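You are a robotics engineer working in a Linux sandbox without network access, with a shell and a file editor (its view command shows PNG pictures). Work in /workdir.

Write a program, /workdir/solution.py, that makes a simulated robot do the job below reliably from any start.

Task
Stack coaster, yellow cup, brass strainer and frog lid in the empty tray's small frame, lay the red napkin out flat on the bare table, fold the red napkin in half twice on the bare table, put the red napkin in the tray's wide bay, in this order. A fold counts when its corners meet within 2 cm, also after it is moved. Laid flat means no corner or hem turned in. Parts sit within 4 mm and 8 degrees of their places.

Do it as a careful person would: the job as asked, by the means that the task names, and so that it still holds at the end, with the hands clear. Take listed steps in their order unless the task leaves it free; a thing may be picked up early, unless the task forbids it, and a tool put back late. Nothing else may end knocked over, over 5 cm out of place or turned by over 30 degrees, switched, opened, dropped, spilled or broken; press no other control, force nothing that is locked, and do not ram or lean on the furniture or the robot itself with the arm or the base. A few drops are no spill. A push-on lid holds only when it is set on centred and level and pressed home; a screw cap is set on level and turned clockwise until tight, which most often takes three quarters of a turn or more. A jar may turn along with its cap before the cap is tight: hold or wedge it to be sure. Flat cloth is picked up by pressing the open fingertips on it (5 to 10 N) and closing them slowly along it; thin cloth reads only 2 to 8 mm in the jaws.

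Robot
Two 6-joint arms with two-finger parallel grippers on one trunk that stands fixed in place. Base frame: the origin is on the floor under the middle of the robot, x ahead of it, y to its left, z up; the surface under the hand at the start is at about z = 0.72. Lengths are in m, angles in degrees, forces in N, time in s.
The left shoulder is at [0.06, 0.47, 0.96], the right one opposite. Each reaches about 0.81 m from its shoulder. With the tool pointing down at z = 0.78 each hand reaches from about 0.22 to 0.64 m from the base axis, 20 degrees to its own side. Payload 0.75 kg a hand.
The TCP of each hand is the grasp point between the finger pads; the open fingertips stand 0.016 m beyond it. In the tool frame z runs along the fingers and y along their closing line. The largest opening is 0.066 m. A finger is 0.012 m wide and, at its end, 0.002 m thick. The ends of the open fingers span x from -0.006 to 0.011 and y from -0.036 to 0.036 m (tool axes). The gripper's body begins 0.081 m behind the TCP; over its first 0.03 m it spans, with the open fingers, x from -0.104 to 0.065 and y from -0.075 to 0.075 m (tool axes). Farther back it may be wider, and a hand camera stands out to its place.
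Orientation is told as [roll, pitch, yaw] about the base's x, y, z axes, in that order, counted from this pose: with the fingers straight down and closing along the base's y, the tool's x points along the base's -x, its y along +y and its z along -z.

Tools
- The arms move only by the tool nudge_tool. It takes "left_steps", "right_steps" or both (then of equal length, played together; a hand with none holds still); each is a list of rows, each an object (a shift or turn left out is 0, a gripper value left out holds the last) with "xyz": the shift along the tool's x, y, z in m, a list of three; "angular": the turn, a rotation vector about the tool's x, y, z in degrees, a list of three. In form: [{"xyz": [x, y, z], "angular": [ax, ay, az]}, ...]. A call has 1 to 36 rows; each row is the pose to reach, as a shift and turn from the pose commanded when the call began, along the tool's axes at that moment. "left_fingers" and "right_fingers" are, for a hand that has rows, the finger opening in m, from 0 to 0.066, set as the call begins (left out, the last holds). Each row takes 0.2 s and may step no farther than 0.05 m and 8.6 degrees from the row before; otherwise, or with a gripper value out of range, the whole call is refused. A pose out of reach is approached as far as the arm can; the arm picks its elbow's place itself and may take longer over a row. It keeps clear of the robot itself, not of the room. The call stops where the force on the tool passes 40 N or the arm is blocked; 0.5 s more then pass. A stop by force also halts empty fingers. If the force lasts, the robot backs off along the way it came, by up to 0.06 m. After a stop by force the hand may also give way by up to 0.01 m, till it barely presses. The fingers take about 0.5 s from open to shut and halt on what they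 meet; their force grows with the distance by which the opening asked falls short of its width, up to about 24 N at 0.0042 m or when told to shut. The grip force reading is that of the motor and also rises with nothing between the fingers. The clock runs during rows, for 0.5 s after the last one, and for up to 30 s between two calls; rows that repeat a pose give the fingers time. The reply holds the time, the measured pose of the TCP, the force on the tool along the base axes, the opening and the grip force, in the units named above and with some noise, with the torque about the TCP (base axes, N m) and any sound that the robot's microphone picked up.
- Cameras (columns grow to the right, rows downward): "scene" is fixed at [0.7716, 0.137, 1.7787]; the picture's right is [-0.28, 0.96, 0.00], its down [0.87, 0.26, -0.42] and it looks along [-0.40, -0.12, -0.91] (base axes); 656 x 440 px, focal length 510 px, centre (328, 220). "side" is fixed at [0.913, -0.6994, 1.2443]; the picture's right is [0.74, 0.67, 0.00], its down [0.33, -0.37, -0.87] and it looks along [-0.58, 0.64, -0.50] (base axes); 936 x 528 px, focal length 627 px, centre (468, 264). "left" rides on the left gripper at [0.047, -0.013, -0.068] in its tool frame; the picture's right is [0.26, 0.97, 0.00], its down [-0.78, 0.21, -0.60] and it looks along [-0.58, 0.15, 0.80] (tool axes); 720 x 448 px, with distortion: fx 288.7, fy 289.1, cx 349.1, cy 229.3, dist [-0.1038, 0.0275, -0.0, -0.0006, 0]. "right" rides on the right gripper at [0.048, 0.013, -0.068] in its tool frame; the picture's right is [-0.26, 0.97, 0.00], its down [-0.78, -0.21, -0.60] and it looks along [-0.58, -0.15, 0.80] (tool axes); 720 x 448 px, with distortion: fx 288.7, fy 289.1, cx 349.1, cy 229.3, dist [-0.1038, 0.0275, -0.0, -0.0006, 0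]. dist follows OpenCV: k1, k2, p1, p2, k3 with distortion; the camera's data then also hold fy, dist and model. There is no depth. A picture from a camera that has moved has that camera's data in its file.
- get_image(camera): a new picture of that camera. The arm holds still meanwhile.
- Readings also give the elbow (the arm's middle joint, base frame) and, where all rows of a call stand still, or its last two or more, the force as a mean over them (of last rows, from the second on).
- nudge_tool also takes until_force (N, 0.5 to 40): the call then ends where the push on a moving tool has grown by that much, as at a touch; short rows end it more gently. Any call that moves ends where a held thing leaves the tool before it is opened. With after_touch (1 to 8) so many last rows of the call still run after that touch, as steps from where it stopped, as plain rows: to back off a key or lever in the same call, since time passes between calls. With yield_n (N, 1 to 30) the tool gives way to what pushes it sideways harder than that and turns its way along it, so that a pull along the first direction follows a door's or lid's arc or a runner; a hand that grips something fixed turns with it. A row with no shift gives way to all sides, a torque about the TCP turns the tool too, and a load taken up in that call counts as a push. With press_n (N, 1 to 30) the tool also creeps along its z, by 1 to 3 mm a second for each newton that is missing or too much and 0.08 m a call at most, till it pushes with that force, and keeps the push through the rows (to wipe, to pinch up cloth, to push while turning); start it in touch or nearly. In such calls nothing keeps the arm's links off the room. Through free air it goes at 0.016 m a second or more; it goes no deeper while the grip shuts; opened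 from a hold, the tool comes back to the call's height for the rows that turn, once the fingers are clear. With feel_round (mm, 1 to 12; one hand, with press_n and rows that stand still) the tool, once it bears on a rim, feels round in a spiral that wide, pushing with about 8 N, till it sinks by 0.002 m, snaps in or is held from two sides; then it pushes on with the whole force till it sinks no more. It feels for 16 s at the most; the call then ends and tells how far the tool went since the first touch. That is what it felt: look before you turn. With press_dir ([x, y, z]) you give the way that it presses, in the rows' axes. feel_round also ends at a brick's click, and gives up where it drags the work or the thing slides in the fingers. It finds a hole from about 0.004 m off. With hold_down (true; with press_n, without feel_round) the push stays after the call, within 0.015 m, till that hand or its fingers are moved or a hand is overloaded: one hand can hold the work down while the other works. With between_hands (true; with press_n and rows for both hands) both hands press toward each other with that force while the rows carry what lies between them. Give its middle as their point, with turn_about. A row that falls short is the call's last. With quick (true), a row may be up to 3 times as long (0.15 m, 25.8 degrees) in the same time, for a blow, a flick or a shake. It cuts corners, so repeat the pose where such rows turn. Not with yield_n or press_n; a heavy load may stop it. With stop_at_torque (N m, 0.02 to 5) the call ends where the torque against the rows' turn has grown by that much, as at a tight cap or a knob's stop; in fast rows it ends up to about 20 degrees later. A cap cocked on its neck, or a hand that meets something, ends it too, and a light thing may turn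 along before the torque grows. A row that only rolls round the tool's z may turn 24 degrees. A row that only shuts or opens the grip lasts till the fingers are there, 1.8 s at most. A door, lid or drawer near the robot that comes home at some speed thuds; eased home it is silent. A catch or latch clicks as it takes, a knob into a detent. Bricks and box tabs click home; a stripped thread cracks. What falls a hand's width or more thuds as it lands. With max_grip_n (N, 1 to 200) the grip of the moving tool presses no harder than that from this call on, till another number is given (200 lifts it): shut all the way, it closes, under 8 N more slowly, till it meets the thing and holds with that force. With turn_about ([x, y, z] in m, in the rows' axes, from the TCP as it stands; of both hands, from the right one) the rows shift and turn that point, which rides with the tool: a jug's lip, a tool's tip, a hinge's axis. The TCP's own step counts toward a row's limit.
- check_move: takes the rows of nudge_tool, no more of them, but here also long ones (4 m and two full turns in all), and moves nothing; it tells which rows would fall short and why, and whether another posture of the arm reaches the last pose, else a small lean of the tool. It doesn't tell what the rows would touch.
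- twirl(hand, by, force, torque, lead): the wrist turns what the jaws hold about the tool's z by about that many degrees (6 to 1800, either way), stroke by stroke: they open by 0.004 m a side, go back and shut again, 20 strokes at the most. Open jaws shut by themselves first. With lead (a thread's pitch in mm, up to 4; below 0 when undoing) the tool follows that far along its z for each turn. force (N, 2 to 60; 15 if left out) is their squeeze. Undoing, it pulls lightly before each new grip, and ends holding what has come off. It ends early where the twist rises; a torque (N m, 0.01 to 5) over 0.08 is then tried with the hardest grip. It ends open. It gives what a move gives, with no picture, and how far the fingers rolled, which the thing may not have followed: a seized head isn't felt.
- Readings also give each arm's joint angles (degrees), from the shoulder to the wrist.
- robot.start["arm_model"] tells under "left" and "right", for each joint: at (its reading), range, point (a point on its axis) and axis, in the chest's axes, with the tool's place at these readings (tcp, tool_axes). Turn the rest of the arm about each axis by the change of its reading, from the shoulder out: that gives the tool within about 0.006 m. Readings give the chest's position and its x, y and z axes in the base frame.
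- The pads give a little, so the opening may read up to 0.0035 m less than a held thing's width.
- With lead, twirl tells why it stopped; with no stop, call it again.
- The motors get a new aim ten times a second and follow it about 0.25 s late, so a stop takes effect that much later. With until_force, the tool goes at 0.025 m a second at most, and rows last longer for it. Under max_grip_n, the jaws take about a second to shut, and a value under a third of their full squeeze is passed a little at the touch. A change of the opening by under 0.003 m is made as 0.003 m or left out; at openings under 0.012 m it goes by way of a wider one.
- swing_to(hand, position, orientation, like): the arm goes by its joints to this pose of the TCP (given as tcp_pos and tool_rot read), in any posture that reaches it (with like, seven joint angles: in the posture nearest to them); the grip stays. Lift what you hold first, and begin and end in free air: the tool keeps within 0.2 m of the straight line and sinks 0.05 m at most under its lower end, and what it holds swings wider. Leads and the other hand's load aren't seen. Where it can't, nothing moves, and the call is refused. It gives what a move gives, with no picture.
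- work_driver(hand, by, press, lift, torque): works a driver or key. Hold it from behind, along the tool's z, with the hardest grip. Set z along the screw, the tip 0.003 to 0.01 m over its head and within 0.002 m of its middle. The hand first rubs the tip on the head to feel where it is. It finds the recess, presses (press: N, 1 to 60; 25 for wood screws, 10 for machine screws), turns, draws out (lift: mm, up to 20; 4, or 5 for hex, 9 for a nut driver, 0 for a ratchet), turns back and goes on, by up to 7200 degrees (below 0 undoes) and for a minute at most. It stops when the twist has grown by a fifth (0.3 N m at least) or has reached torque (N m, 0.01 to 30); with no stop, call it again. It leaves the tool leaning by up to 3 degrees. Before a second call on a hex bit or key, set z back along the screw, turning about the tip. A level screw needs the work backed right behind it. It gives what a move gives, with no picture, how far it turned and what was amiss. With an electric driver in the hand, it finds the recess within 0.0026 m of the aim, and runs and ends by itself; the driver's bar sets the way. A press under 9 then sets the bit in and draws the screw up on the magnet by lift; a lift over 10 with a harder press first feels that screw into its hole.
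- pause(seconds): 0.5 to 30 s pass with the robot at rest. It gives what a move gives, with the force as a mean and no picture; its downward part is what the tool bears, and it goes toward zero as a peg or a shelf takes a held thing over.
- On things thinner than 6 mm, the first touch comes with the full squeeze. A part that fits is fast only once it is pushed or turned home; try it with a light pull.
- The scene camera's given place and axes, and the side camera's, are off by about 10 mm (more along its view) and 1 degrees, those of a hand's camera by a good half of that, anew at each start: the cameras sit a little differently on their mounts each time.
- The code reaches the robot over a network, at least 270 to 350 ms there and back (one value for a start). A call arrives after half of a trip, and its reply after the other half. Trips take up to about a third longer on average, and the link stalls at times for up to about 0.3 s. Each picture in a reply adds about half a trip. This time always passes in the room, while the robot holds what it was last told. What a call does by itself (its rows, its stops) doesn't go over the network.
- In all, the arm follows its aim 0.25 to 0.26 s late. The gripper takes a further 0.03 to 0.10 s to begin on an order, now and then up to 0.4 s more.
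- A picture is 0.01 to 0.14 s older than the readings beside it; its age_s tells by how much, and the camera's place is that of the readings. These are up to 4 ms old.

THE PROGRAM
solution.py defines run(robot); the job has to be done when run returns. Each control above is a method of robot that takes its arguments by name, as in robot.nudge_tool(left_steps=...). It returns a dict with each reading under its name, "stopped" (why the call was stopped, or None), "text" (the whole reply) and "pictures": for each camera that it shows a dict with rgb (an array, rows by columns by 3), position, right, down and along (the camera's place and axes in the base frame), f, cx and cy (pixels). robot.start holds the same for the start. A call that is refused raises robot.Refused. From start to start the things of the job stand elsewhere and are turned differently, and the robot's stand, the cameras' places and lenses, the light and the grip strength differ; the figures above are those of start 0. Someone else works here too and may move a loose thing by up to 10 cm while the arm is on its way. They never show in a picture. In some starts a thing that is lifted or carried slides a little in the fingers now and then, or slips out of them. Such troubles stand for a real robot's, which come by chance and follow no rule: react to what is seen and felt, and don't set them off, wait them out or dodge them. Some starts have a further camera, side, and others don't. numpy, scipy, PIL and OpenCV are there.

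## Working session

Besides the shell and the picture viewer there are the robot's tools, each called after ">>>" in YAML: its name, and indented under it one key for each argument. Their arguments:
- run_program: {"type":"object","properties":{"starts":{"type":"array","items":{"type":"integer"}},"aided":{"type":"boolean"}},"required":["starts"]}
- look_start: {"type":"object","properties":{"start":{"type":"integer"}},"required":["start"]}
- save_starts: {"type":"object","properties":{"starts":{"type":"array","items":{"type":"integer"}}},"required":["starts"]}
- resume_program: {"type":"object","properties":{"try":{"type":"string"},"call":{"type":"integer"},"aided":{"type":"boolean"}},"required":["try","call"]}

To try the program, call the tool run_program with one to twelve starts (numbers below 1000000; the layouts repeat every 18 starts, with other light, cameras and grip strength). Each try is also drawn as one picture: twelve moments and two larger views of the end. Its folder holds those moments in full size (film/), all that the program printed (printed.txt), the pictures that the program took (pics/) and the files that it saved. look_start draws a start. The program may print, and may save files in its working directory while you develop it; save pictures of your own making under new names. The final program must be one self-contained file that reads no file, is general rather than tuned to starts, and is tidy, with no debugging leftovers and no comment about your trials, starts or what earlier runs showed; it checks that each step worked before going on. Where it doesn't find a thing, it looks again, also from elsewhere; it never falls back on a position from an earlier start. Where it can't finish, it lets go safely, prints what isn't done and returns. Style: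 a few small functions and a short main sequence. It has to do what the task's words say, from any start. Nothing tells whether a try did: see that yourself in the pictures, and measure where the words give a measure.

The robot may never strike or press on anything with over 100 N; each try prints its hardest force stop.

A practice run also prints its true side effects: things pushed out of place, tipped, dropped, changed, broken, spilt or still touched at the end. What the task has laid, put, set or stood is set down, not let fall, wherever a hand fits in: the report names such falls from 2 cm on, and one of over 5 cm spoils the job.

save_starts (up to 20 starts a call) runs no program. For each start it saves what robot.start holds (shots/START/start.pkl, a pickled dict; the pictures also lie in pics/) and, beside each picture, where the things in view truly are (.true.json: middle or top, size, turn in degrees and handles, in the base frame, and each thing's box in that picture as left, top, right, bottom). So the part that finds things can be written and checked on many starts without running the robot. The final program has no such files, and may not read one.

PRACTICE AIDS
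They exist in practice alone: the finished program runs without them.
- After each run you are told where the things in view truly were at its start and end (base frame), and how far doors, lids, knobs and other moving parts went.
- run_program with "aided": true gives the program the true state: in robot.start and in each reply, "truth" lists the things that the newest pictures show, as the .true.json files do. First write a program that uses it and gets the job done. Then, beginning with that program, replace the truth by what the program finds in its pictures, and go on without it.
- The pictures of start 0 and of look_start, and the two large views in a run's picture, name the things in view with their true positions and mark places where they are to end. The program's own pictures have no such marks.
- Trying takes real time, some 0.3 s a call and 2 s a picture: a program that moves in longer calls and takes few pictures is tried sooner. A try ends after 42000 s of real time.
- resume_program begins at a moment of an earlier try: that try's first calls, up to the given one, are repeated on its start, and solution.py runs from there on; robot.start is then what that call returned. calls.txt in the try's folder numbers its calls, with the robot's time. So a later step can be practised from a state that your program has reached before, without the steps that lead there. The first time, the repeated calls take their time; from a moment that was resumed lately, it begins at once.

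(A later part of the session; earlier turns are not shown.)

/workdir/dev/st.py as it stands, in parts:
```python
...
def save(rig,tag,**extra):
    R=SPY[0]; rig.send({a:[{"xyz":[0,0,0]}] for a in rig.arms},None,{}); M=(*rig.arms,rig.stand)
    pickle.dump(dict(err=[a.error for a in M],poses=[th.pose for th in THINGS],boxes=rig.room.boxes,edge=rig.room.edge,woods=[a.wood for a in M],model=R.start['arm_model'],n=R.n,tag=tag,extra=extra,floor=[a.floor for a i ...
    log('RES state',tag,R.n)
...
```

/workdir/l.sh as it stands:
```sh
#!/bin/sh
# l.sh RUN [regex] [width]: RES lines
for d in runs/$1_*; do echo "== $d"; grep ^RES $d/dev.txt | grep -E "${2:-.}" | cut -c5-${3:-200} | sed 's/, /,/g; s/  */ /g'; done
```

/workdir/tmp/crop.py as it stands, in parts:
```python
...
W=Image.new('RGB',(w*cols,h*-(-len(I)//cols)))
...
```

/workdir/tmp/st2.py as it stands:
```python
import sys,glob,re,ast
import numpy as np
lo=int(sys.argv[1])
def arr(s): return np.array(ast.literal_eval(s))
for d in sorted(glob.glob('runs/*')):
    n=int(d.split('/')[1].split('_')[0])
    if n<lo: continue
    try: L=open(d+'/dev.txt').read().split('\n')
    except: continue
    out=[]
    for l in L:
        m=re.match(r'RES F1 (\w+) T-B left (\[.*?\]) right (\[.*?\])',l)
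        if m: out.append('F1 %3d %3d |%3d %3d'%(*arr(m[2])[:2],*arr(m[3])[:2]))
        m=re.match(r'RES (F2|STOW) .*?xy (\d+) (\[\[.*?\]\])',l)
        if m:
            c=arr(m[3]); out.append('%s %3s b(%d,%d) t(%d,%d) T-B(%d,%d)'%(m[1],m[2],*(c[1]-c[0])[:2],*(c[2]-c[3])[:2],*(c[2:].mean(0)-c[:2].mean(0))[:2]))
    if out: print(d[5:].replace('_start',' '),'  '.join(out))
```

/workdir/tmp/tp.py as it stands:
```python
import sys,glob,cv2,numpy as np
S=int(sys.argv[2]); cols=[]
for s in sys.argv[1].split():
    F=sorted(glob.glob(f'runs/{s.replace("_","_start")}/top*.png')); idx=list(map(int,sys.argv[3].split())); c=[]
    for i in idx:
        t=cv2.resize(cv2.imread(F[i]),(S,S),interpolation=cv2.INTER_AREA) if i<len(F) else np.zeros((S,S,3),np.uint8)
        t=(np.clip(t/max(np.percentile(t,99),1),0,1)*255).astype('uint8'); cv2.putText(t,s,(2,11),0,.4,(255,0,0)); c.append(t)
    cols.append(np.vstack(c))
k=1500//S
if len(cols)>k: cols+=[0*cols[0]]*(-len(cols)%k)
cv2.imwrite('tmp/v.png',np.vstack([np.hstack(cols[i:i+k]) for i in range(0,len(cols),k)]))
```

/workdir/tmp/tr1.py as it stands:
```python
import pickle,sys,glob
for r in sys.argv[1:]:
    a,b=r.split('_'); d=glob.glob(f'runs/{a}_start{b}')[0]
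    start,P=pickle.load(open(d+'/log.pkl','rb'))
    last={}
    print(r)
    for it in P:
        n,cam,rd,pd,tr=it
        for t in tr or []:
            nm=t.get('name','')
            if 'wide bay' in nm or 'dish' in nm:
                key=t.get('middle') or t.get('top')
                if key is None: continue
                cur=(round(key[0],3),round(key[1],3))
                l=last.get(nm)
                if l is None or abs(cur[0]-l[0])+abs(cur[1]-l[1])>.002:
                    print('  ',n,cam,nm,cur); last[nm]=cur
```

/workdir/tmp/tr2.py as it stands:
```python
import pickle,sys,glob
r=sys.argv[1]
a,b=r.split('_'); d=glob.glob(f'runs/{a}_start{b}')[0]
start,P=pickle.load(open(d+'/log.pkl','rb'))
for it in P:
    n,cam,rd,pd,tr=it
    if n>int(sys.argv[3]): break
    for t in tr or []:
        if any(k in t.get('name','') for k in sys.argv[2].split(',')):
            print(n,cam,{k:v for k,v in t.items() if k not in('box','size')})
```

>>> run_program:
  starts: [361,362,363,364,365,366,367,368,369,370,371,373]
  aided: true

```text
start 361: the program ran to its end; ended at 678 s after 350 calls; force stops 0; side effects: none; picture: runs/241_start361/film.png
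truly, at the start (base frame, m): wooden coaster middle [0.575, 0.3, 0.728], turned -81.0 degrees; yellow guest cup middle [0.564, 0.193, 0.745], turned -87.0 degrees; brass strainer middle [0.48, 0.098, 0.736], turned -136.0 degrees; frog lid middle [0.374, 0.106, 0.737], turned -177.0 degrees; red napkin middle [0.407, -0.265, 0.738], its own corners [[0.317, -0.209, 0.749], [0.343, -0.345, 0.748], [0.499, -0.321, 0.725], [0.462, -0.175, 0.73]], 31% lying open; bare table top [0.493, 0.04, 0.72], turned -90.0 degrees; tray's wide bay top [0.385, 0.364, 0.726], turned -90.0 degrees; bamboo dish middle [0.41, -0.265, 0.731], turned -77.0 degrees; guest tray middle [0.385, 0.32, 0.728], turned -90.0 degrees; spare wooden slat middle [0.691, 0.385, 0.886], turned -90.0 degrees
truly, at the end (base frame, m): wooden coaster middle [0.386, 0.223, 0.734], turned 90.0 degrees; yellow guest cup middle [0.385, 0.223, 0.765], turned -94.0 degrees; brass strainer middle [0.385, 0.224, 0.784], turned -131.0 degrees; frog lid middle [0.384, 0.223, 0.811], turned -132.0 degrees; red napkin middle [0.391, 0.352, 0.731], its own corners [[0.457, 0.424, 0.732], [0.458, 0.414, 0.727], [0.438, 0.42, 0.754], [0.44, 0.426, 0.728]], 28% lying open; bare table top [0.493, 0.04, 0.72], turned -90.0 degrees; tray's wide bay top [0.385, 0.362, 0.726], turned -90.0 degrees; guest tray middle [0.385, 0.318, 0.728], turned -90.0 degrees; bamboo dish middle [0.41, -0.267, 0.731], turned -77.0 degrees

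start 362: the program ran to its end; ended at 739 s after 382 calls; force stops 0; side effects: none; picture: runs/241_start362/film.png
truly, at the start (base frame, m): wooden coaster middle [0.743, 0.305, 0.728], turned 52.0 degrees; yellow guest cup middle [0.667, 0.168, 0.745], turned 3.0 degrees; brass strainer middle [0.491, 0.064, 0.736], turned -88.0 degrees; frog lid middle [0.484, 0.175, 0.737], turned -159.0 degrees; red napkin middle [0.527, -0.272, 0.738], its own corners [[0.443, -0.208, 0.749], [0.455, -0.345, 0.748], [0.613, -0.337, 0.725], [0.591, -0.188, 0.73]], 31% lying open; bare table top [0.593, 0.09, 0.72], turned -90.0 degrees; tray's wide bay top [0.485, 0.414, 0.726], turned -90.0 degrees; bamboo dish middle [0.53, -0.273, 0.731], turned -83.0 degrees
truly, at the end (base frame, m): wooden coaster middle [0.485, 0.275, 0.734], turned -90.0 degrees; yellow guest cup middle [0.486, 0.275, 0.765], turned -25.0 degrees; brass strainer middle [0.486, 0.276, 0.784], turned -69.0 degrees; frog lid middle [0.486, 0.275, 0.811], turned 153.0 degrees; red napkin middle [0.497, 0.424, 0.732], its own corners [[0.573, 0.488, 0.729], [0.57, 0.478, 0.727], [0.569, 0.471, 0.73], [0.57, 0.475, 0.728]], 26% lying open; bare table top [0.593, 0.09, 0.72], turned -90.0 degrees; tray's wide bay top [0.485, 0.414, 0.726], turned -90.0 degrees; guest tray middle [0.485, 0.37, 0.728], turned -90.0 degrees

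start 363: the program ran to its end; ended at 677 s after 371 calls; force stops 0; side effects: none; picture: runs/241_start363/film.png
truly, at the start (base frame, m): wooden coaster middle [0.629, 0.334, 0.728], turned -34.0 degrees; yellow guest cup middle [0.627, 0.224, 0.745], turned -83.0 degrees; brass strainer middle [0.566, 0.04, 0.736], turned 46.0 degrees; frog lid middle [0.452, 0.105, 0.737], turned -124.0 degrees; red napkin middle [0.468, -0.21, 0.738], its own corners [[0.384, -0.147, 0.749], [0.396, -0.284, 0.748], [0.555, -0.275, 0.725], [0.531, -0.126, 0.73]], 31% lying open; bare table top [0.543, 0.09, 0.72], turned -90.0 degrees; tray's wide bay top [0.435, 0.414, 0.726], turned -90.0 degrees; guest tray middle [0.435, 0.37, 0.728], turned -90.0 degrees; bamboo dish middle [0.471, -0.211, 0.731], turned -82.0 degrees; spare wooden slat middle [0.742, 0.435, 0.886], turned -90.0 degrees; white tea cup middle [0.752, 0.508, 0.872], turned 145.0 degrees
truly, at the end (base frame, m): wooden coaster middle [0.434, 0.275, 0.734], turned 90.0 degrees; yellow guest cup middle [0.433, 0.275, 0.765], turned -56.0 degrees; brass strainer middle [0.435, 0.275, 0.784], turned 90.0 degrees; frog lid middle [0.434, 0.275, 0.811], turned -88.0 degrees; red napkin middle [0.446, 0.41, 0.73], its own corners [[0.502, 0.485, 0.727], [0.507, 0.471, 0.727], [0.51, 0.481, 0.734], [0.513, 0.484, 0.729]], 28% lying open; bare table top [0.543, 0.09, 0.72], turned -90.0 degrees; tray's wide bay top [0.435, 0.414, 0.726], turned -90.0 degrees; guest tray middle [0.435, 0.37, 0.728], turned -90.0 degrees; bamboo dish middle [0.471, -0.211, 0.731], turned -82.0 degrees
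truly, parts that move: tea scale tare button slides from 0 (shut) to 2 (open) mm: -0 at the start, -0 to -0 on the way, -0 at the end

start 364: the program ran to its end; ended at 316 s after 173 calls; force stops 0; side effects: none; picture: runs/241_start364/film.png
truly, at the start (base frame, m): wooden coaster middle [0.579, 0.25, 0.728], turned 118.0 degrees; yellow guest cup middle [0.596, 0.135, 0.745], turned -98.0 degrees; brass strainer middle [0.511, 0.093, 0.736], turned 33.0 degrees; frog lid middle [0.367, -0.012, 0.737], turned 26.0 degrees; red napkin middle [0.424, -0.329, 0.738], its own corners [[0.364, -0.242, 0.749], [0.333, -0.376, 0.748], [0.486, -0.417, 0.725], [0.511, -0.268, 0.73]], 31% lying open; bare table top [0.493, 0.04, 0.72], turned -90.0 degrees; tray's wide bay top [0.385, 0.364, 0.726], turned -90.0 degrees; guest tray middle [0.385, 0.32, 0.728], turned -90.0 degrees; bamboo dish middle [0.427, -0.33, 0.731], turned -101.0 degrees
truly, at the end (base frame, m): wooden coaster middle [0.396, 0.235, 0.734], turned 91.0 degrees; yellow guest cup middle [0.416, 0.234, 0.77], turned -156.0 degrees; brass strainer middle [0.511, 0.093, 0.736], turned 33.0 degrees; frog lid middle [0.367, -0.012, 0.737], turned 26.0 degrees; red napkin middle [0.424, -0.329, 0.738], its own corners [[0.364, -0.242, 0.749], [0.333, -0.376, 0.748], [0.486, -0.417, 0.725], [0.511, -0.268, 0.73]], 31% lying open; bare table top [0.493, 0.04, 0.72], turned -90.0 degrees; tray's wide bay top [0.391, 0.372, 0.726], turned -89.0 degrees; guest tray middle [0.392, 0.328, 0.728], turned -89.0 degrees; bamboo dish middle [0.427, -0.33, 0.731], turned -101.0 degrees

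start 365: the program ran to its end; ended at 702 s after 405 calls; force stops 0; side effects: none; picture: runs/241_start365/film.png
truly, at the start (base frame, m): wooden coaster middle [0.535, 0.364, 0.728], turned 6.0 degrees; yellow guest cup middle [0.655, 0.22, 0.745], turned 102.0 degrees; brass strainer middle [0.438, 0.171, 0.736], turned 28.0 degrees; frog lid middle [0.332, 0.219, 0.737], turned -62.0 degrees; red napkin middle [0.416, -0.261, 0.738], its own corners [[0.35, -0.178, 0.749], [0.328, -0.314, 0.748], [0.483, -0.345, 0.725], [0.498, -0.195, 0.73]], 31% lying open; bare table top [0.493, 0.14, 0.72], turned -90.0 degrees; tray's wide bay top [0.385, 0.464, 0.726], turned -90.0 degrees; guest tray middle [0.385, 0.42, 0.728], turned -90.0 degrees; bamboo dish middle [0.419, -0.262, 0.731], turned -97.0 degrees; spare wooden slat middle [0.692, 0.485, 0.886], turned -90.0 degrees
truly, at the end (base frame, m): wooden coaster middle [0.385, 0.324, 0.734], turned 90.0 degrees; yellow guest cup middle [0.385, 0.325, 0.765], turned 152.0 degrees; brass strainer middle [0.385, 0.325, 0.784], turned 43.0 degrees; frog lid middle [0.384, 0.324, 0.811], turned -33.0 degrees; red napkin middle [0.391, 0.465, 0.731], its own corners [[0.453, 0.541, 0.728], [0.455, 0.527, 0.727], [0.451, 0.531, 0.733], [0.457, 0.535, 0.728]], 28% lying open; bare table top [0.493, 0.14, 0.72], turned -90.0 degrees; tray's wide bay top [0.385, 0.463, 0.726], turned -90.0 degrees; bamboo dish middle [0.419, -0.262, 0.731], turned -97.0 degrees; guest tray middle [0.385, 0.419, 0.728], turned -90.0 degrees

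start 366: the program ran to its end; ended at 648 s after 348 calls; force stops 1, the hardest at 40 N; side effects: none; picture: runs/241_start366/film.png
truly, at the start (base frame, m): wooden coaster middle [0.521, 0.301, 0.728], turned -104.0 degrees; yellow guest cup middle [0.517, 0.064, 0.745], turned 151.0 degrees; brass strainer middle [0.365, 0.107, 0.736], turned -150.0 degrees; frog lid middle [0.296, 0.016, 0.737], turned 139.0 degrees; red napkin middle [0.418, -0.284, 0.738], its own corners [[0.331, -0.224, 0.749], [0.35, -0.361, 0.748], [0.507, -0.345, 0.725], [0.477, -0.197, 0.73]], 31% lying open; bare table top [0.443, 0.04, 0.72], turned -90.0 degrees; tray's wide bay top [0.335, 0.364, 0.726], turned -90.0 degrees; bamboo dish middle [0.421, -0.285, 0.731], turned -80.0 degrees; guest tray middle [0.335, 0.32, 0.728], turned -90.0 degrees; spare wooden slat middle [0.642, 0.385, 0.886], turned -90.0 degrees; box lid middle [0.57, -0.53, 0.806], turned -85.0 degrees
truly, at the end (base frame, m): wooden coaster middle [0.336, 0.224, 0.734], turned -90.0 degrees; yellow guest cup middle [0.335, 0.224, 0.765], turned 121.0 degrees; brass strainer middle [0.336, 0.226, 0.784], turned -143.0 degrees; frog lid middle [0.336, 0.226, 0.811], turned -161.0 degrees; red napkin middle [0.344, 0.36, 0.731], its own corners [[0.402, 0.441, 0.731], [0.424, 0.418, 0.733], [0.401, 0.431, 0.735], [0.388, 0.428, 0.728]], 28% lying open; bare table top [0.443, 0.04, 0.72], turned -90.0 degrees; tray's wide bay top [0.335, 0.364, 0.726], turned -90.0 degrees; guest tray middle [0.335, 0.32, 0.728], turned -90.0 degrees; bamboo dish middle [0.421, -0.285, 0.731], turned -80.0 degrees
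truly, parts that move: tea scale tare button slides from 0 (shut) to 2 (open) mm: -0 at the start, -0 to -0 on the way, -0 at the end

start 367: the program ran to its end; ended at 800 s after 445 calls; force stops 0; side effects: none; picture: runs/241_start367/film.png
truly, at the start (base frame, m): wooden coaster middle [0.594, 0.277, 0.728], turned -64.0 degrees; yellow guest cup middle [0.617, 0.148, 0.745], turned 167.0 degrees; brass strainer middle [0.501, 0.061, 0.736], turned 85.0 degrees; frog lid middle [0.324, 0.02, 0.737], turned 76.0 degrees; red napkin middle [0.499, -0.266, 0.738], its own corners [[0.482, -0.162, 0.749], [0.396, -0.269, 0.748], [0.516, -0.373, 0.725], [0.603, -0.25, 0.73]], 31% lying open; bare table top [0.493, 0.04, 0.72], turned -90.0 degrees; tray's wide bay top [0.385, 0.364, 0.726], turned -90.0 degrees; bamboo dish middle [0.5, -0.269, 0.731], turned -127.0 degrees; purple-banded tea cup middle [0.665, 0.535, 0.876], turned 171.0 degrees; wood-grain tea cup middle [0.711, 0.613, 0.87], turned 170.0 degrees; loop-handled frog bowl middle [0.711, 0.683, 0.835], turned -167.0 degrees
truly, at the end (base frame, m): wooden coaster middle [0.384, 0.226, 0.734], turned 90.0 degrees; yellow guest cup middle [0.384, 0.227, 0.765], turned 122.0 degrees; brass strainer middle [0.384, 0.226, 0.784], turned 97.0 degrees; frog lid middle [0.384, 0.226, 0.811], turned 129.0 degrees; red napkin middle [0.418, 0.297, 0.75], its own corners [[0.422, 0.264, 0.745], [0.439, 0.251, 0.726], [0.435, 0.436, 0.732], [0.446, 0.428, 0.727]], 34% lying open; bare table top [0.493, 0.04, 0.72], turned -90.0 degrees; tray's wide bay top [0.385, 0.364, 0.726], turned -90.0 degrees; guest tray middle [0.385, 0.32, 0.728], turned -90.0 degrees; bamboo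 dish middle [0.5, -0.269, 0.731], turned -127.0 degrees
truly, parts that move: tea scale tare button slides from 0 (shut) to 2 (open) mm: -0 at the start, -0 to -0 on the way, -0 at the end

start 368: the program ran to its end; ended at 804 s after 447 calls; force stops 0; side effects: none; picture: runs/241_start368/film.png
truly, at the start (base frame, m): wooden coaster middle [0.657, 0.248, 0.728], turned 128.0 degrees; yellow guest cup middle [0.572, 0.064, 0.745], turned -69.0 degrees; brass strainer middle [0.431, 0.086, 0.736], turned 15.0 degrees; frog lid middle [0.372, -0.037, 0.737], turned 28.0 degrees; red napkin middle [0.461, -0.353, 0.738], its own corners [[0.388, -0.277, 0.749], [0.378, -0.414, 0.748], [0.536, -0.43, 0.725], [0.537, -0.28, 0.73]], 31% lying open; bare table top [0.493, 0.04, 0.72], turned -90.0 degrees; tray's wide bay top [0.385, 0.364, 0.726], turned -90.0 degrees; guest tray middle [0.385, 0.32, 0.728], turned -90.0 degrees; bamboo dish middle [0.464, -0.354, 0.731], turned -92.0 degrees
truly, at the end (base frame, m): wooden coaster middle [0.386, 0.223, 0.734], turned -90.0 degrees; yellow guest cup middle [0.386, 0.222, 0.765], turned -108.0 degrees; brass strainer middle [0.385, 0.221, 0.784], turned 18.0 degrees; frog lid middle [0.385, 0.221, 0.811], turned 78.0 degrees; red napkin middle [0.38, 0.368, 0.73], its own corners [[0.448, 0.429, 0.728], [0.446, 0.432, 0.727], [0.465, 0.406, 0.737], [0.444, 0.438, 0.727]], 30% lying open; bare table top [0.493, 0.04, 0.72], turned -90.0 degrees; tray's wide bay top [0.386, 0.361, 0.726], turned -90.0 degrees; guest tray middle [0.386, 0.317, 0.728], turned -90.0 degrees; bamboo dish middle [0.464, -0.354, 0.731], turned -92.0 degrees
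truly, parts that move: tea scale tare button slides from 0 (shut) to 2 (open) mm: -0 at the start, -0 to -0 on the way, -0 at the end

start 369: the program ran to its end; ended at 717 s after 373 calls; force stops 0; side effects: none; picture: runs/241_start369/film.png
truly, at the start (base frame, m): wooden coaster middle [0.688, 0.188, 0.728], turned -2.0 degrees; yellow guest cup middle [0.61, -0.067, 0.745], turned -25.0 degrees; brass strainer middle [0.486, -0.085, 0.736], turned -78.0 degrees; frog lid middle [0.357, -0.051, 0.737], turned 148.0 degrees; red napkin middle [0.455, -0.385, 0.738], its own corners [[0.392, -0.301, 0.749], [0.366, -0.436, 0.748], [0.521, -0.471, 0.725], [0.539, -0.322, 0.73]], 32% lying open; bare table top [0.493, -0.06, 0.72], turned -90.0 degrees; tray's wide bay top [0.385, 0.264, 0.726], turned -90.0 degrees; bamboo dish middle [0.458, -0.387, 0.731], turned -98.0 degrees; box lid middle [0.62, -0.63, 0.806], turned -85.0 degrees; gift box middle [0.62, -0.63, 0.768], turned -85.0 degrees; purple-banded tea cup middle [0.665, 0.435, 0.876], turned 171.0 degrees; wood-grain tea cup middle [0.711, 0.514, 0.87], turned 170.0 degrees; loop-handled frog bowl middle [0.711, 0.583, 0.835], turned -167.0 degrees; tea serving jug middle [0.813, -0.369, 0.764], turned -130.0 degrees; koi mug middle [0.752, 0.474, 0.896], turned 145.0 degrees; black tasting cup middle [0.824, -0.23, 0.756], turned 125.0 degrees
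truly, at the end (base frame, m): wooden coaster middle [0.384, 0.128, 0.734], turned 90.0 degrees; yellow guest cup middle [0.385, 0.127, 0.765], turned -1.0 degrees; brass strainer middle [0.385, 0.127, 0.784], turned -33.0 degrees; frog lid middle [0.385, 0.126, 0.811], turned -159.0 degrees; red napkin middle [0.393, 0.269, 0.733], its own corners [[0.468, 0.327, 0.729], [0.467, 0.32, 0.727], [0.473, 0.306, 0.734], [0.472, 0.315, 0.728]], 25% lying open; bare table top [0.493, -0.06, 0.72], turned -90.0 degrees; tray's wide bay top [0.385, 0.265, 0.726], turned -90.0 degrees; guest tray middle [0.385, 0.221, 0.728], turned -90.0 degrees; bamboo dish middle [0.458, -0.387, 0.731], turned -98.0 degrees

start 370: the program ran to its end; ended at 771 s after 434 calls; force stops 0; side effects: none; picture: runs/241_start370/film.png
truly, at the start (base frame, m): wooden coaster middle [0.609, 0.16, 0.728], turned -112.0 degrees; yellow guest cup middle [0.548, 0.054, 0.745], turned -56.0 degrees; brass strainer middle [0.45, -0.07, 0.736], turned -137.0 degrees; frog lid middle [0.358, -0.062, 0.737], turned 112.0 degrees; red napkin middle [0.439, -0.402, 0.738], its own corners [[0.39, -0.308, 0.749], [0.342, -0.437, 0.748], [0.489, -0.497, 0.725], [0.532, -0.353, 0.73]], 31% lying open; bare table top [0.493, -0.06, 0.72], turned -90.0 degrees; tray's wide bay top [0.385, 0.264, 0.726], turned -90.0 degrees; bamboo dish middle [0.441, -0.403, 0.731], turned -108.0 degrees; guest tray middle [0.385, 0.22, 0.728], turned -90.0 degrees; box lid middle [0.62, -0.63, 0.806], turned -85.0 degrees; gift box middle [0.62, -0.63, 0.768], turned -85.0 degrees; spare wooden slat middle [0.691, 0.285, 0.886], turned -90.0 degrees
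truly, at the end (base frame, m): wooden coaster middle [0.386, 0.127, 0.734], turned -90.0 degrees; yellow guest cup middle [0.385, 0.127, 0.765], turned -91.0 degrees; brass strainer middle [0.386, 0.126, 0.784], turned -86.0 degrees; frog lid middle [0.387, 0.127, 0.811], turned 123.0 degrees; red napkin middle [0.377, 0.245, 0.74], its own corners [[0.365, 0.205, 0.739], [0.43, 0.212, 0.727], [0.421, 0.361, 0.74], [0.408, 0.369, 0.732]], 33% lying open; bare table top [0.493, -0.06, 0.72], turned -90.0 degrees; tray's wide bay top [0.385, 0.264, 0.726], turned -90.0 degrees; guest tray middle [0.385, 0.22, 0.728], turned -90.0 degrees; bamboo dish middle [0.441, -0.403, 0.731], turned -108.0 degrees
truly, parts that move: tea scale tare button slides from 0 (shut) to 2 (open) mm: -0 at the start, -0 to -0 on the way, -0 at the end

start 371: the program ran to its end; ended at 771 s after 424 calls; force stops 0; side effects: none; picture: runs/241_start371/film.png
truly, at the start (base frame, m): wooden coaster middle [0.56, 0.356, 0.728], turned -164.0 degrees; yellow guest cup middle [0.623, 0.19, 0.745], turned 65.0 degrees; brass strainer middle [0.452, 0.204, 0.736], turned 111.0 degrees; frog lid middle [0.376, 0.208, 0.737], turned -87.0 degrees; red napkin middle [0.473, -0.171, 0.738], its own corners [[0.427, -0.076, 0.749], [0.376, -0.204, 0.748], [0.52, -0.268, 0.725], [0.568, -0.125, 0.73]], 31% lying open; bare table top [0.493, 0.14, 0.72], turned -90.0 degrees; tray's wide bay top [0.385, 0.464, 0.726], turned -90.0 degrees; bamboo dish middle [0.475, -0.173, 0.731], turned -110.0 degrees; guest tray middle [0.385, 0.42, 0.728], turned -90.0 degrees; spare wooden slat middle [0.692, 0.485, 0.886], turned -90.0 degrees
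truly, at the end (base frame, m): wooden coaster middle [0.386, 0.325, 0.734], turned -90.0 degrees; yellow guest cup middle [0.387, 0.324, 0.765], turned 49.0 degrees; brass strainer middle [0.388, 0.322, 0.784], turned 116.0 degrees; frog lid middle [0.388, 0.322, 0.811], turned -51.0 degrees; red napkin middle [0.402, 0.443, 0.738], its own corners [[0.423, 0.462, 0.727], [0.446, 0.433, 0.727], [0.448, 0.524, 0.746], [0.456, 0.557, 0.739]], 25% lying open; bare table top [0.493, 0.14, 0.72], turned -90.0 degrees; tray's wide bay top [0.385, 0.464, 0.726], turned -90.0 degrees; guest tray middle [0.385, 0.42, 0.728], turned -90.0 degrees; bamboo dish middle [0.473, -0.155, 0.731], turned -115.0 degrees
truly, parts that move: tea scale tare button slides from 0 (shut) to 2 (open) mm: -0 at the start, -0 to -0 on the way, -0 at the end

start 373: the program ran to its end; ended at 704 s after 391 calls; force stops 0; side effects: none; picture: runs/241_start373/film.png
truly, at the start (base frame, m): wooden coaster middle [0.427, 0.164, 0.728], turned 154.0 degrees; yellow guest cup middle [0.625, 0.213, 0.745], turned 80.0 degrees; brass strainer middle [0.518, 0.205, 0.736], turned 169.0 degrees; frog lid middle [0.614, 0.353, 0.737], turned -107.0 degrees; red napkin middle [0.493, -0.187, 0.738], its own corners [[0.414, -0.117, 0.749], [0.416, -0.255, 0.748], [0.574, -0.259, 0.725], [0.563, -0.109, 0.73]], 31% lying open; bare table top [0.493, 0.14, 0.72], turned -90.0 degrees; tray's wide bay top [0.385, 0.464, 0.726], turned -90.0 degrees; guest tray middle [0.385, 0.42, 0.728], turned -90.0 degrees; bamboo dish middle [0.496, -0.188, 0.731], turned -87.0 degrees; spare wooden slat middle [0.692, 0.485, 0.886], turned -90.0 degrees; white tea cup middle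 [0.702, 0.558, 0.872], turned 145.0 degrees
truly, at the end (base frame, m): wooden coaster middle [0.384, 0.324, 0.734], turned -90.0 degrees; yellow guest cup middle [0.385, 0.323, 0.765], turned 36.0 degrees; brass strainer middle [0.384, 0.322, 0.784], turned 174.0 degrees; frog lid middle [0.385, 0.322, 0.811], turned -39.0 degrees; red napkin middle [0.395, 0.469, 0.733], its own corners [[0.47, 0.529, 0.728], [0.462, 0.53, 0.727], [0.465, 0.522, 0.734], [0.464, 0.527, 0.729]], 25% lying open; bare table top [0.493, 0.14, 0.72], turned -90.0 degrees; tray's wide bay top [0.385, 0.463, 0.726], turned -90.0 degrees; guest tray middle [0.385, 0.419, 0.728], turned -90.0 degrees; bamboo dish middle [0.496, -0.188, 0.731], turned -87.0 degrees
truly, parts that move: tea scale tare button slides from 0 (shut) to 2 (open) mm: -0 at the start, -0 to -0 on the way, -0 at the end
```

```bash
cd /workdir; cp -r src bak/src_241; python3 tmp/st2.py 241 | cut -c1-250
```

```text
241 361 F1   6   9 |  7  12  F2  34 b(3,10) t(-21,21) T-B(-14,10)  STOW  21 b(-1,10) t(2,6) T-B(-18,4)
241 362 F1  11   8 |  7  14  F2  12 b(9,9) t(8,-4) T-B(2,0)  STOW  17 b(2,10) t(2,4) T-B(-2,-10)
241 363 F1   7  12 |  8  10  F2  25 b(7,10) t(-3,-2) T-B(9,16)  STOW  14 b(-5,14) t(3,3) T-B(7,4)
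241 365 F1  11  12 |  7  10  F2  19 b(9,11) t(0,1) T-B(3,12)  STOW  14 b(-2,14) t(6,4) T-B(0,-1)
241 366 F1 -17  20 | -1  22  F2  28 b(-18,22) t(-11,2) T-B(1,0)  STOW  37 b(-22,24) t(-13,-4) T-B(-18,0)
241 367 F1  10   9 | -3  16  F2  24 b(8,10) t(-4,-2) T-B(16,5)  STOW 185 b(-17,13) t(11,-8) T-B(10,174)
241 368 F1   3  -1 | -8   2  F2  31 b(7,-2) t(-26,17) T-B(6,1)  STOW  38 b(2,-3) t(-21,32) T-B(7,-8)
241 369 F1  10   5 |  4  16  F2  21 b(10,6) t(-7,8) T-B(12,-1)  STOW  21 b(1,7) t(-1,9) T-B(5,-13)
241 370 F1  11   6 |  0  14  F2  25 b(8,8) t(-21,9) T-B(7,13)  STOW 169 b(-65,-7) t(-13,8) T-B(17,156)
241 371 F1   4   8 |  2  12  F2  39 b(8,5) t(-11,8) T-B(16,30)  STOW 124 b(-23,29) t(8,33) T-B(17,93)
241 373 F1   2  11 |  4   7  F2  15 b(2,10) t(-12,9) T-B(6,4)  STOW   8 b(8,-1) t(-1,5) T-B(-1,-5)
```

```bash
cd /workdir; ./l.sh 241 'end |ear|pinched|taken|F2|room|Troub|Err' 150 | awk '/start367|start370|start371/{p=1} /start368|start373/{p=0} p'; ./l.sh 241 'ear' 50 | grep -v == | tr '\n' ' '; python3 tmp/tr1.py 241_364; python3 tmp/tr2.py 241_364 'guest cup' 173 | awk '{k=$8$9$10$14} k!=l{print; l=k}' | cut -c1-150 | head -24
```

```text
== runs/241_start367
end 1 [434,-107] 87 [[275,0,5],[284,-10,11],[14,-3,23],[-2,-7,1]]
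 pinched 0.0022 hd-94 t23>-69 [-5,108,12] moved [[1,0,2],[1,-1,0]] [(118,7.8),(117,8.1),(115,9.2),(113,9.9)]
 taken True [0.002,0.0015] [[-24,8,-38],[-26,-4,-47]] [42,23,98]
 ear [41]
F2 True 3D 24 xy 24 [[-12,-7,1],[-4,3,1],[6,2,1],[10,4,4]]
room 3D 26 xy 26 [[-12,-9,1],[-4,2,1],[6,0,1],[10,6,4]] [97,-303,2]
end -1 [492,20] -92 [[7,18,1],[-4,11,1],[-2,1,1],[-8,-3,4]]
 pinched 0.0019 hd88 t24>60 [29,116,9] moved [[4,-10,0],[5,-10,0],[5,-10,0],[2,-2,3]] [(119,-11.3),(119,-11.3),(116,-12.2),(116
 taken False [0.066,0.0019] [[13,3,84],[5,12,79],[-5,10,80],[-1,15,70]] False
end -1 [498,14] -94 [[6,13,1],[-4,6,1],[-3,-4,1],[-12,1,7]]
 pinched 0.0019 hd85 t24>55 [21,111,8] moved [[8,-16,0],[9,-17,0],[5,-10,1],[4,-10,0]] [(117,-11.5),(116,-11.1),(115,-11.3),(11
 taken False [0.066,0.0019] [[3,-2,85],[-5,7,80],[-9,8,78],[-4,14,69]] False
end -1 [507,9] -97 [[10,7,1],[0,-1,1],[-3,-5,2],[-12,0,7]]
 pinched 0.0017 hd83 t24>52 [24,113,4] moved [[6,-13,0],[7,-13,0],[4,-8,-1],[3,-7,-1]] [(116,-11.3),(115,-11.4),(114,-11.9),(11
 taken True [0.0019,0.0017] [[-19,45,-6],[-28,45,-16],[-30,4,-22],[-29,-1,-31]] [61,25,100]
Trouble the napkin has come unfolded
== runs/241_start370
end 1 [409,-204] 86 [[278,3,1],[285,-8,5],[13,-4,20],[-1,-5,1]]
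 pinched 0.002 hd-94 t47>-86 [-2,112,14] moved [[-4,1,-3],[-1,0,0]] [(113,7.7),(113,7.7),(113,8.1),(111,9.0)]
 taken True [0.002,0.0018] [[-24,9,-40],[-25,-12,-45]] [44,24,98]
 ear [45]
F2 True 3D 25 xy 25 [[-8,-11,1],[0,-3,1],[-7,11,1],[14,2,2]]
room 3D 23 xy 23 [[-7,-10,0],[1,-2,1],[-7,11,1],[13,2,2]] [55,-294,1]
end -1 [452,-70] -89 [[7,16,0],[-1,8,1],[-14,16,1],[-4,-4,2]]
 pinched 0.0018 hd-269 t16>42 [33,116,6] moved [[6,-17,1],[6,-17,3],[0,-7,0],[-5,3,0]] [(124,-11.2),(124,-11.2),(120,-11.8),(11
 taken False [0.066,0.0018] [[3,-3,85],[-5,2,78],[13,21,72],[3,17,73]] False
end -1 [451,-67] -97 [[17,-5,1],[8,-12,4],[-9,8,1],[-6,-2,2]]
 pinched 0.0088 hd83 t16>38 [18,81,7] moved [[5,-10,0],[7,-11,1],[-4,6,0],[-4,2,1]] [(85,-11.3),(85,-11.2),(83,-11.4),(82,-11.
 taken True [0.002,0.008] [[-23,50,-19],[-33,51,-26],[12,1,-30],[-6,-4,-68]] [59,28,95]
end -1 [447,-56] -97 [[33,-20,1],[24,-29,6],[13,16,1],[-6,-5,14]]
 pinched 0.0037 hd83 t20>42 [16,72,6] moved [[0,-1,0],[0,0,-1],[-8,10,-1],[-10,16,-7]] [(78,-11.2),(80,-11.5),(76,-12.6),(73,-
 taken True [0.0018,0.0037] [[-23,39,-5],[-32,41,-13],[7,2,-42],[3,-6,-61]] [59,29,95]
Trouble the napkin has come unfolded
== runs/241_start371
end 1 [458,-34] 98 [[272,-11,1],[280,-16,1],[9,-7,9],[-3,-3,4]]
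 pinched 0.0023 hd-83 t22>-58 [2,109,8] moved [[-7,8,-1],[-5,5,-1]] [(113,7.7),(112,8.1),(110,8.9),(108,9.8)]
 taken True [0.0023,0.0023] [[-25,-9,-23],[-26,-18,-8]] [36,20,95]
 ear [29]
F2 True 3D 40 xy 39 [[-12,-18,0],[-4,-13,1],[3,19,1],[14,11,10]]
room 3D 40 xy 39 [[-12,-18,0],[-4,-13,1],[3,19,1],[14,11,10]] [84,-300,3]
end -1 [468,136] -87 [[32,14,0],[27,6,1],[-4,-3,1],[4,-14,10]]
 pinched 0.002 hd-267 t24>63 [42,97,10] moved [[0,-4,0],[0,-4,0],[-3,-7,0],[-9,5,-2]] [(102,-11.4),(102,-11.3),(102,-11.8),(98,
 taken False [0.0655,0.002] [[15,-16,99],[7,-12,96],[-5,17,79],[-4,12,73]] False
end -1 [475,140] -91 [[36,15,0],[31,7,1],[-3,-4,1],[-2,-4,9]]
 pinched 0.002 hd89 t29>63 [31,95,9] moved [[0,0,0],[-1,1,0],[-2,-7,1],[-2,3,5]] [(105,-11.3),(105,-11.6),(104,-12.2),(96,-13.
 taken False [0.0655,0.002] [[16,-22,100],[9,-17,96],[-9,12,77],[1,6,68]] False
end -1 [484,140] -94 [[37,22,0],[31,15,1],[-5,-1,1],[-4,7,12]]
 pinched 0.0023 hd86 t33>65 [26,95,6] moved [[0,0,0],[0,0,0],[0,-7,0],[-2,-3,1]] [(102,-11.4),(101,-11.3),(101,-11.4),(97,-12.
 taken True [0.002,0.0023] [[3,29,6],[-3,33,0],[-32,1,-45],[-18,-1,-17]] [59,28,95]
Trouble the napkin has come unfolded
 ear [46]  ear [40]  ear [39]  ear [41]  ear [38]  ear [41]  ear [46]  ear [40]  ear [45]  ear [29]  ear [35] 241_364
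   2 scene tray's wide bay (0.385, 0.364)
   128 scene tray's wide bay (0.391, 0.372)
2 scene {'name': 'yellow guest cup', 'centre': [0.596, 0.135, 0.745], 'yaw': -98.0, 'tilt': 0, 'foot_top_z': [0.72, 0.77]}
72 scene {'name': 'yellow guest cup', 'centre': [0.453, 0.237, 0.753], 'yaw': -171.0, 'tilt': 88, 'foot_top_z': [0.717, 0.789]}
91 left {'name': 'yellow guest cup', 'centre': [0.384, 0.229, 0.797], 'yaw': 170.0, 'tilt': 83, 'foot_top_z': [0.757, 0.837]}
93 left {'name': 'yellow guest cup', 'centre': [0.385, 0.227, 0.785], 'yaw': 170.0, 'tilt': 83, 'foot_top_z': [0.745, 0.826]}
101 left {'name': 'yellow guest cup', 'centre': [0.388, 0.232, 0.768], 'yaw': 158.0, 'tilt': 80, 'foot_top_z': [0.726, 0.809]}
128 scene {'name': 'yellow guest cup', 'centre': [0.414, 0.238, 0.771], 'yaw': -161.0, 'tilt': 46, 'foot_top_z': [0.733, 0.808]}
139 scene {'name': 'yellow guest cup', 'centre': [0.415, 0.234, 0.771], 'yaw': -154.0, 'tilt': 46, 'foot_top_z': [0.73, 0.811]}
150 scene {'name': 'yellow guest cup', 'centre': [0.417, 0.235, 0.77], 'yaw': -154.0, 'tilt': 47, 'foot_top_z': [0.73, 0.811]}
161 scene {'name': 'yellow guest cup', 'centre': [0.416, 0.235, 0.77], 'yaw': -155.0, 'tilt': 47, 'foot_top_z': [0.73, 0.811]}
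172 scene {'name': 'yellow guest cup', 'centre': [0.416, 0.234, 0.77], 'yaw': -156.0, 'tilt': 47, 'foot_top_z': [0.73, 0.811]}
```

```bash
cd /workdir; grep -v "miss\|ease" runs/241_start364/dev.txt | awk '/^#64 /{p=1} /^#73 /{p=0} p' | cut -c1-230; python3 tmp/tp.py '241_367 241_370 241_371 241_361 241_368' 290 '1 2'; cp tmp/v.png tmp/v1.png; python3 tmp/crop.py '241_367 241_370 241_371 241_362 241_363 241_365 241_369 241_373' 'crease:1:right:0' 4 '(130,20,530,300)'; python3 -c "
from PIL import Image
a=Image.open('/workdir/tmp/v1.png');b=Image.open('/workdir/tmp/v.png');W=Image.new('RGB',(1500,a.height+b.height));W.paste(a,(0,0));W.paste(b,(0,a.height));W.save('/workdir/tmp/v.png')"
```

```text
#64 t=126.1 rt=125 3 {} l:[0.5921, 0.1316, 0.8007][-2.9, -22.8, -28.7] F[1.5, -1.3, 2.9] w0.066  
#65 t=127.6 rt=125 3 {} l:[0.5931, 0.1337, 0.7784][-2.9, -22.7, -28.0] F[1.4, -1.4, 3.0] w0.066  
#66 t=128.9 rt=126 2 {} l:[0.5908, 0.1313, 0.7727][-2.9, -22.6, -28.0] F[1.8, -0.6, 3.0] w0.066  
#67 t=130.4 rt=127 1 {'max_grip_n': 22, 'left_fingers': 0.0} l:[0.5904, 0.1318, 0.7703][-2.9, -22.7, -28.1] F[-2.4, 1.4, 4.3] w0.0531  ['left_mean force: [1.04, -0.79, 3.49]', 'right_mean force: [0.41, 0.79, -0.02]']
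#68 t=131.9 rt=129 3 {} l:[0.5885, 0.1322, 0.789][-3.1, -21.9, -28.2] F[0.1, -1.4, -6.4] w0.0531  
#69 t=136.7 rt=133 14 {} l:[0.4265, 0.2118, 0.8226][0.2, -23.5, -56.7] F[0.4, -1.3, -0.4] w0.0 stopped in row 12 (left hand): the held thing left the tool; the commanded pose is now the measured one ['stopped in row 12 (left hand)
#70 t=138.2 rt=133 1 {'left_fingers': 0.066} l:[0.4267, 0.2114, 0.8228][0.1, -23.6, -56.5] F[-0.6, -0.9, -1.4] w0.0658  ['left_mean force: [0.25, -0.46, -0.61]', 'right_mean force: [0.55, 0.46, -0.09]']
#71 t=142.9 rt=136 19 {'left_fingers': 0.066} l:[0.1586, 0.2111, 0.9846][-1.8, -2.3, -67.1] F[-0.5, -0.8, -4.7] w0.0658  
#72 pic {'camera': 'scene'}
```

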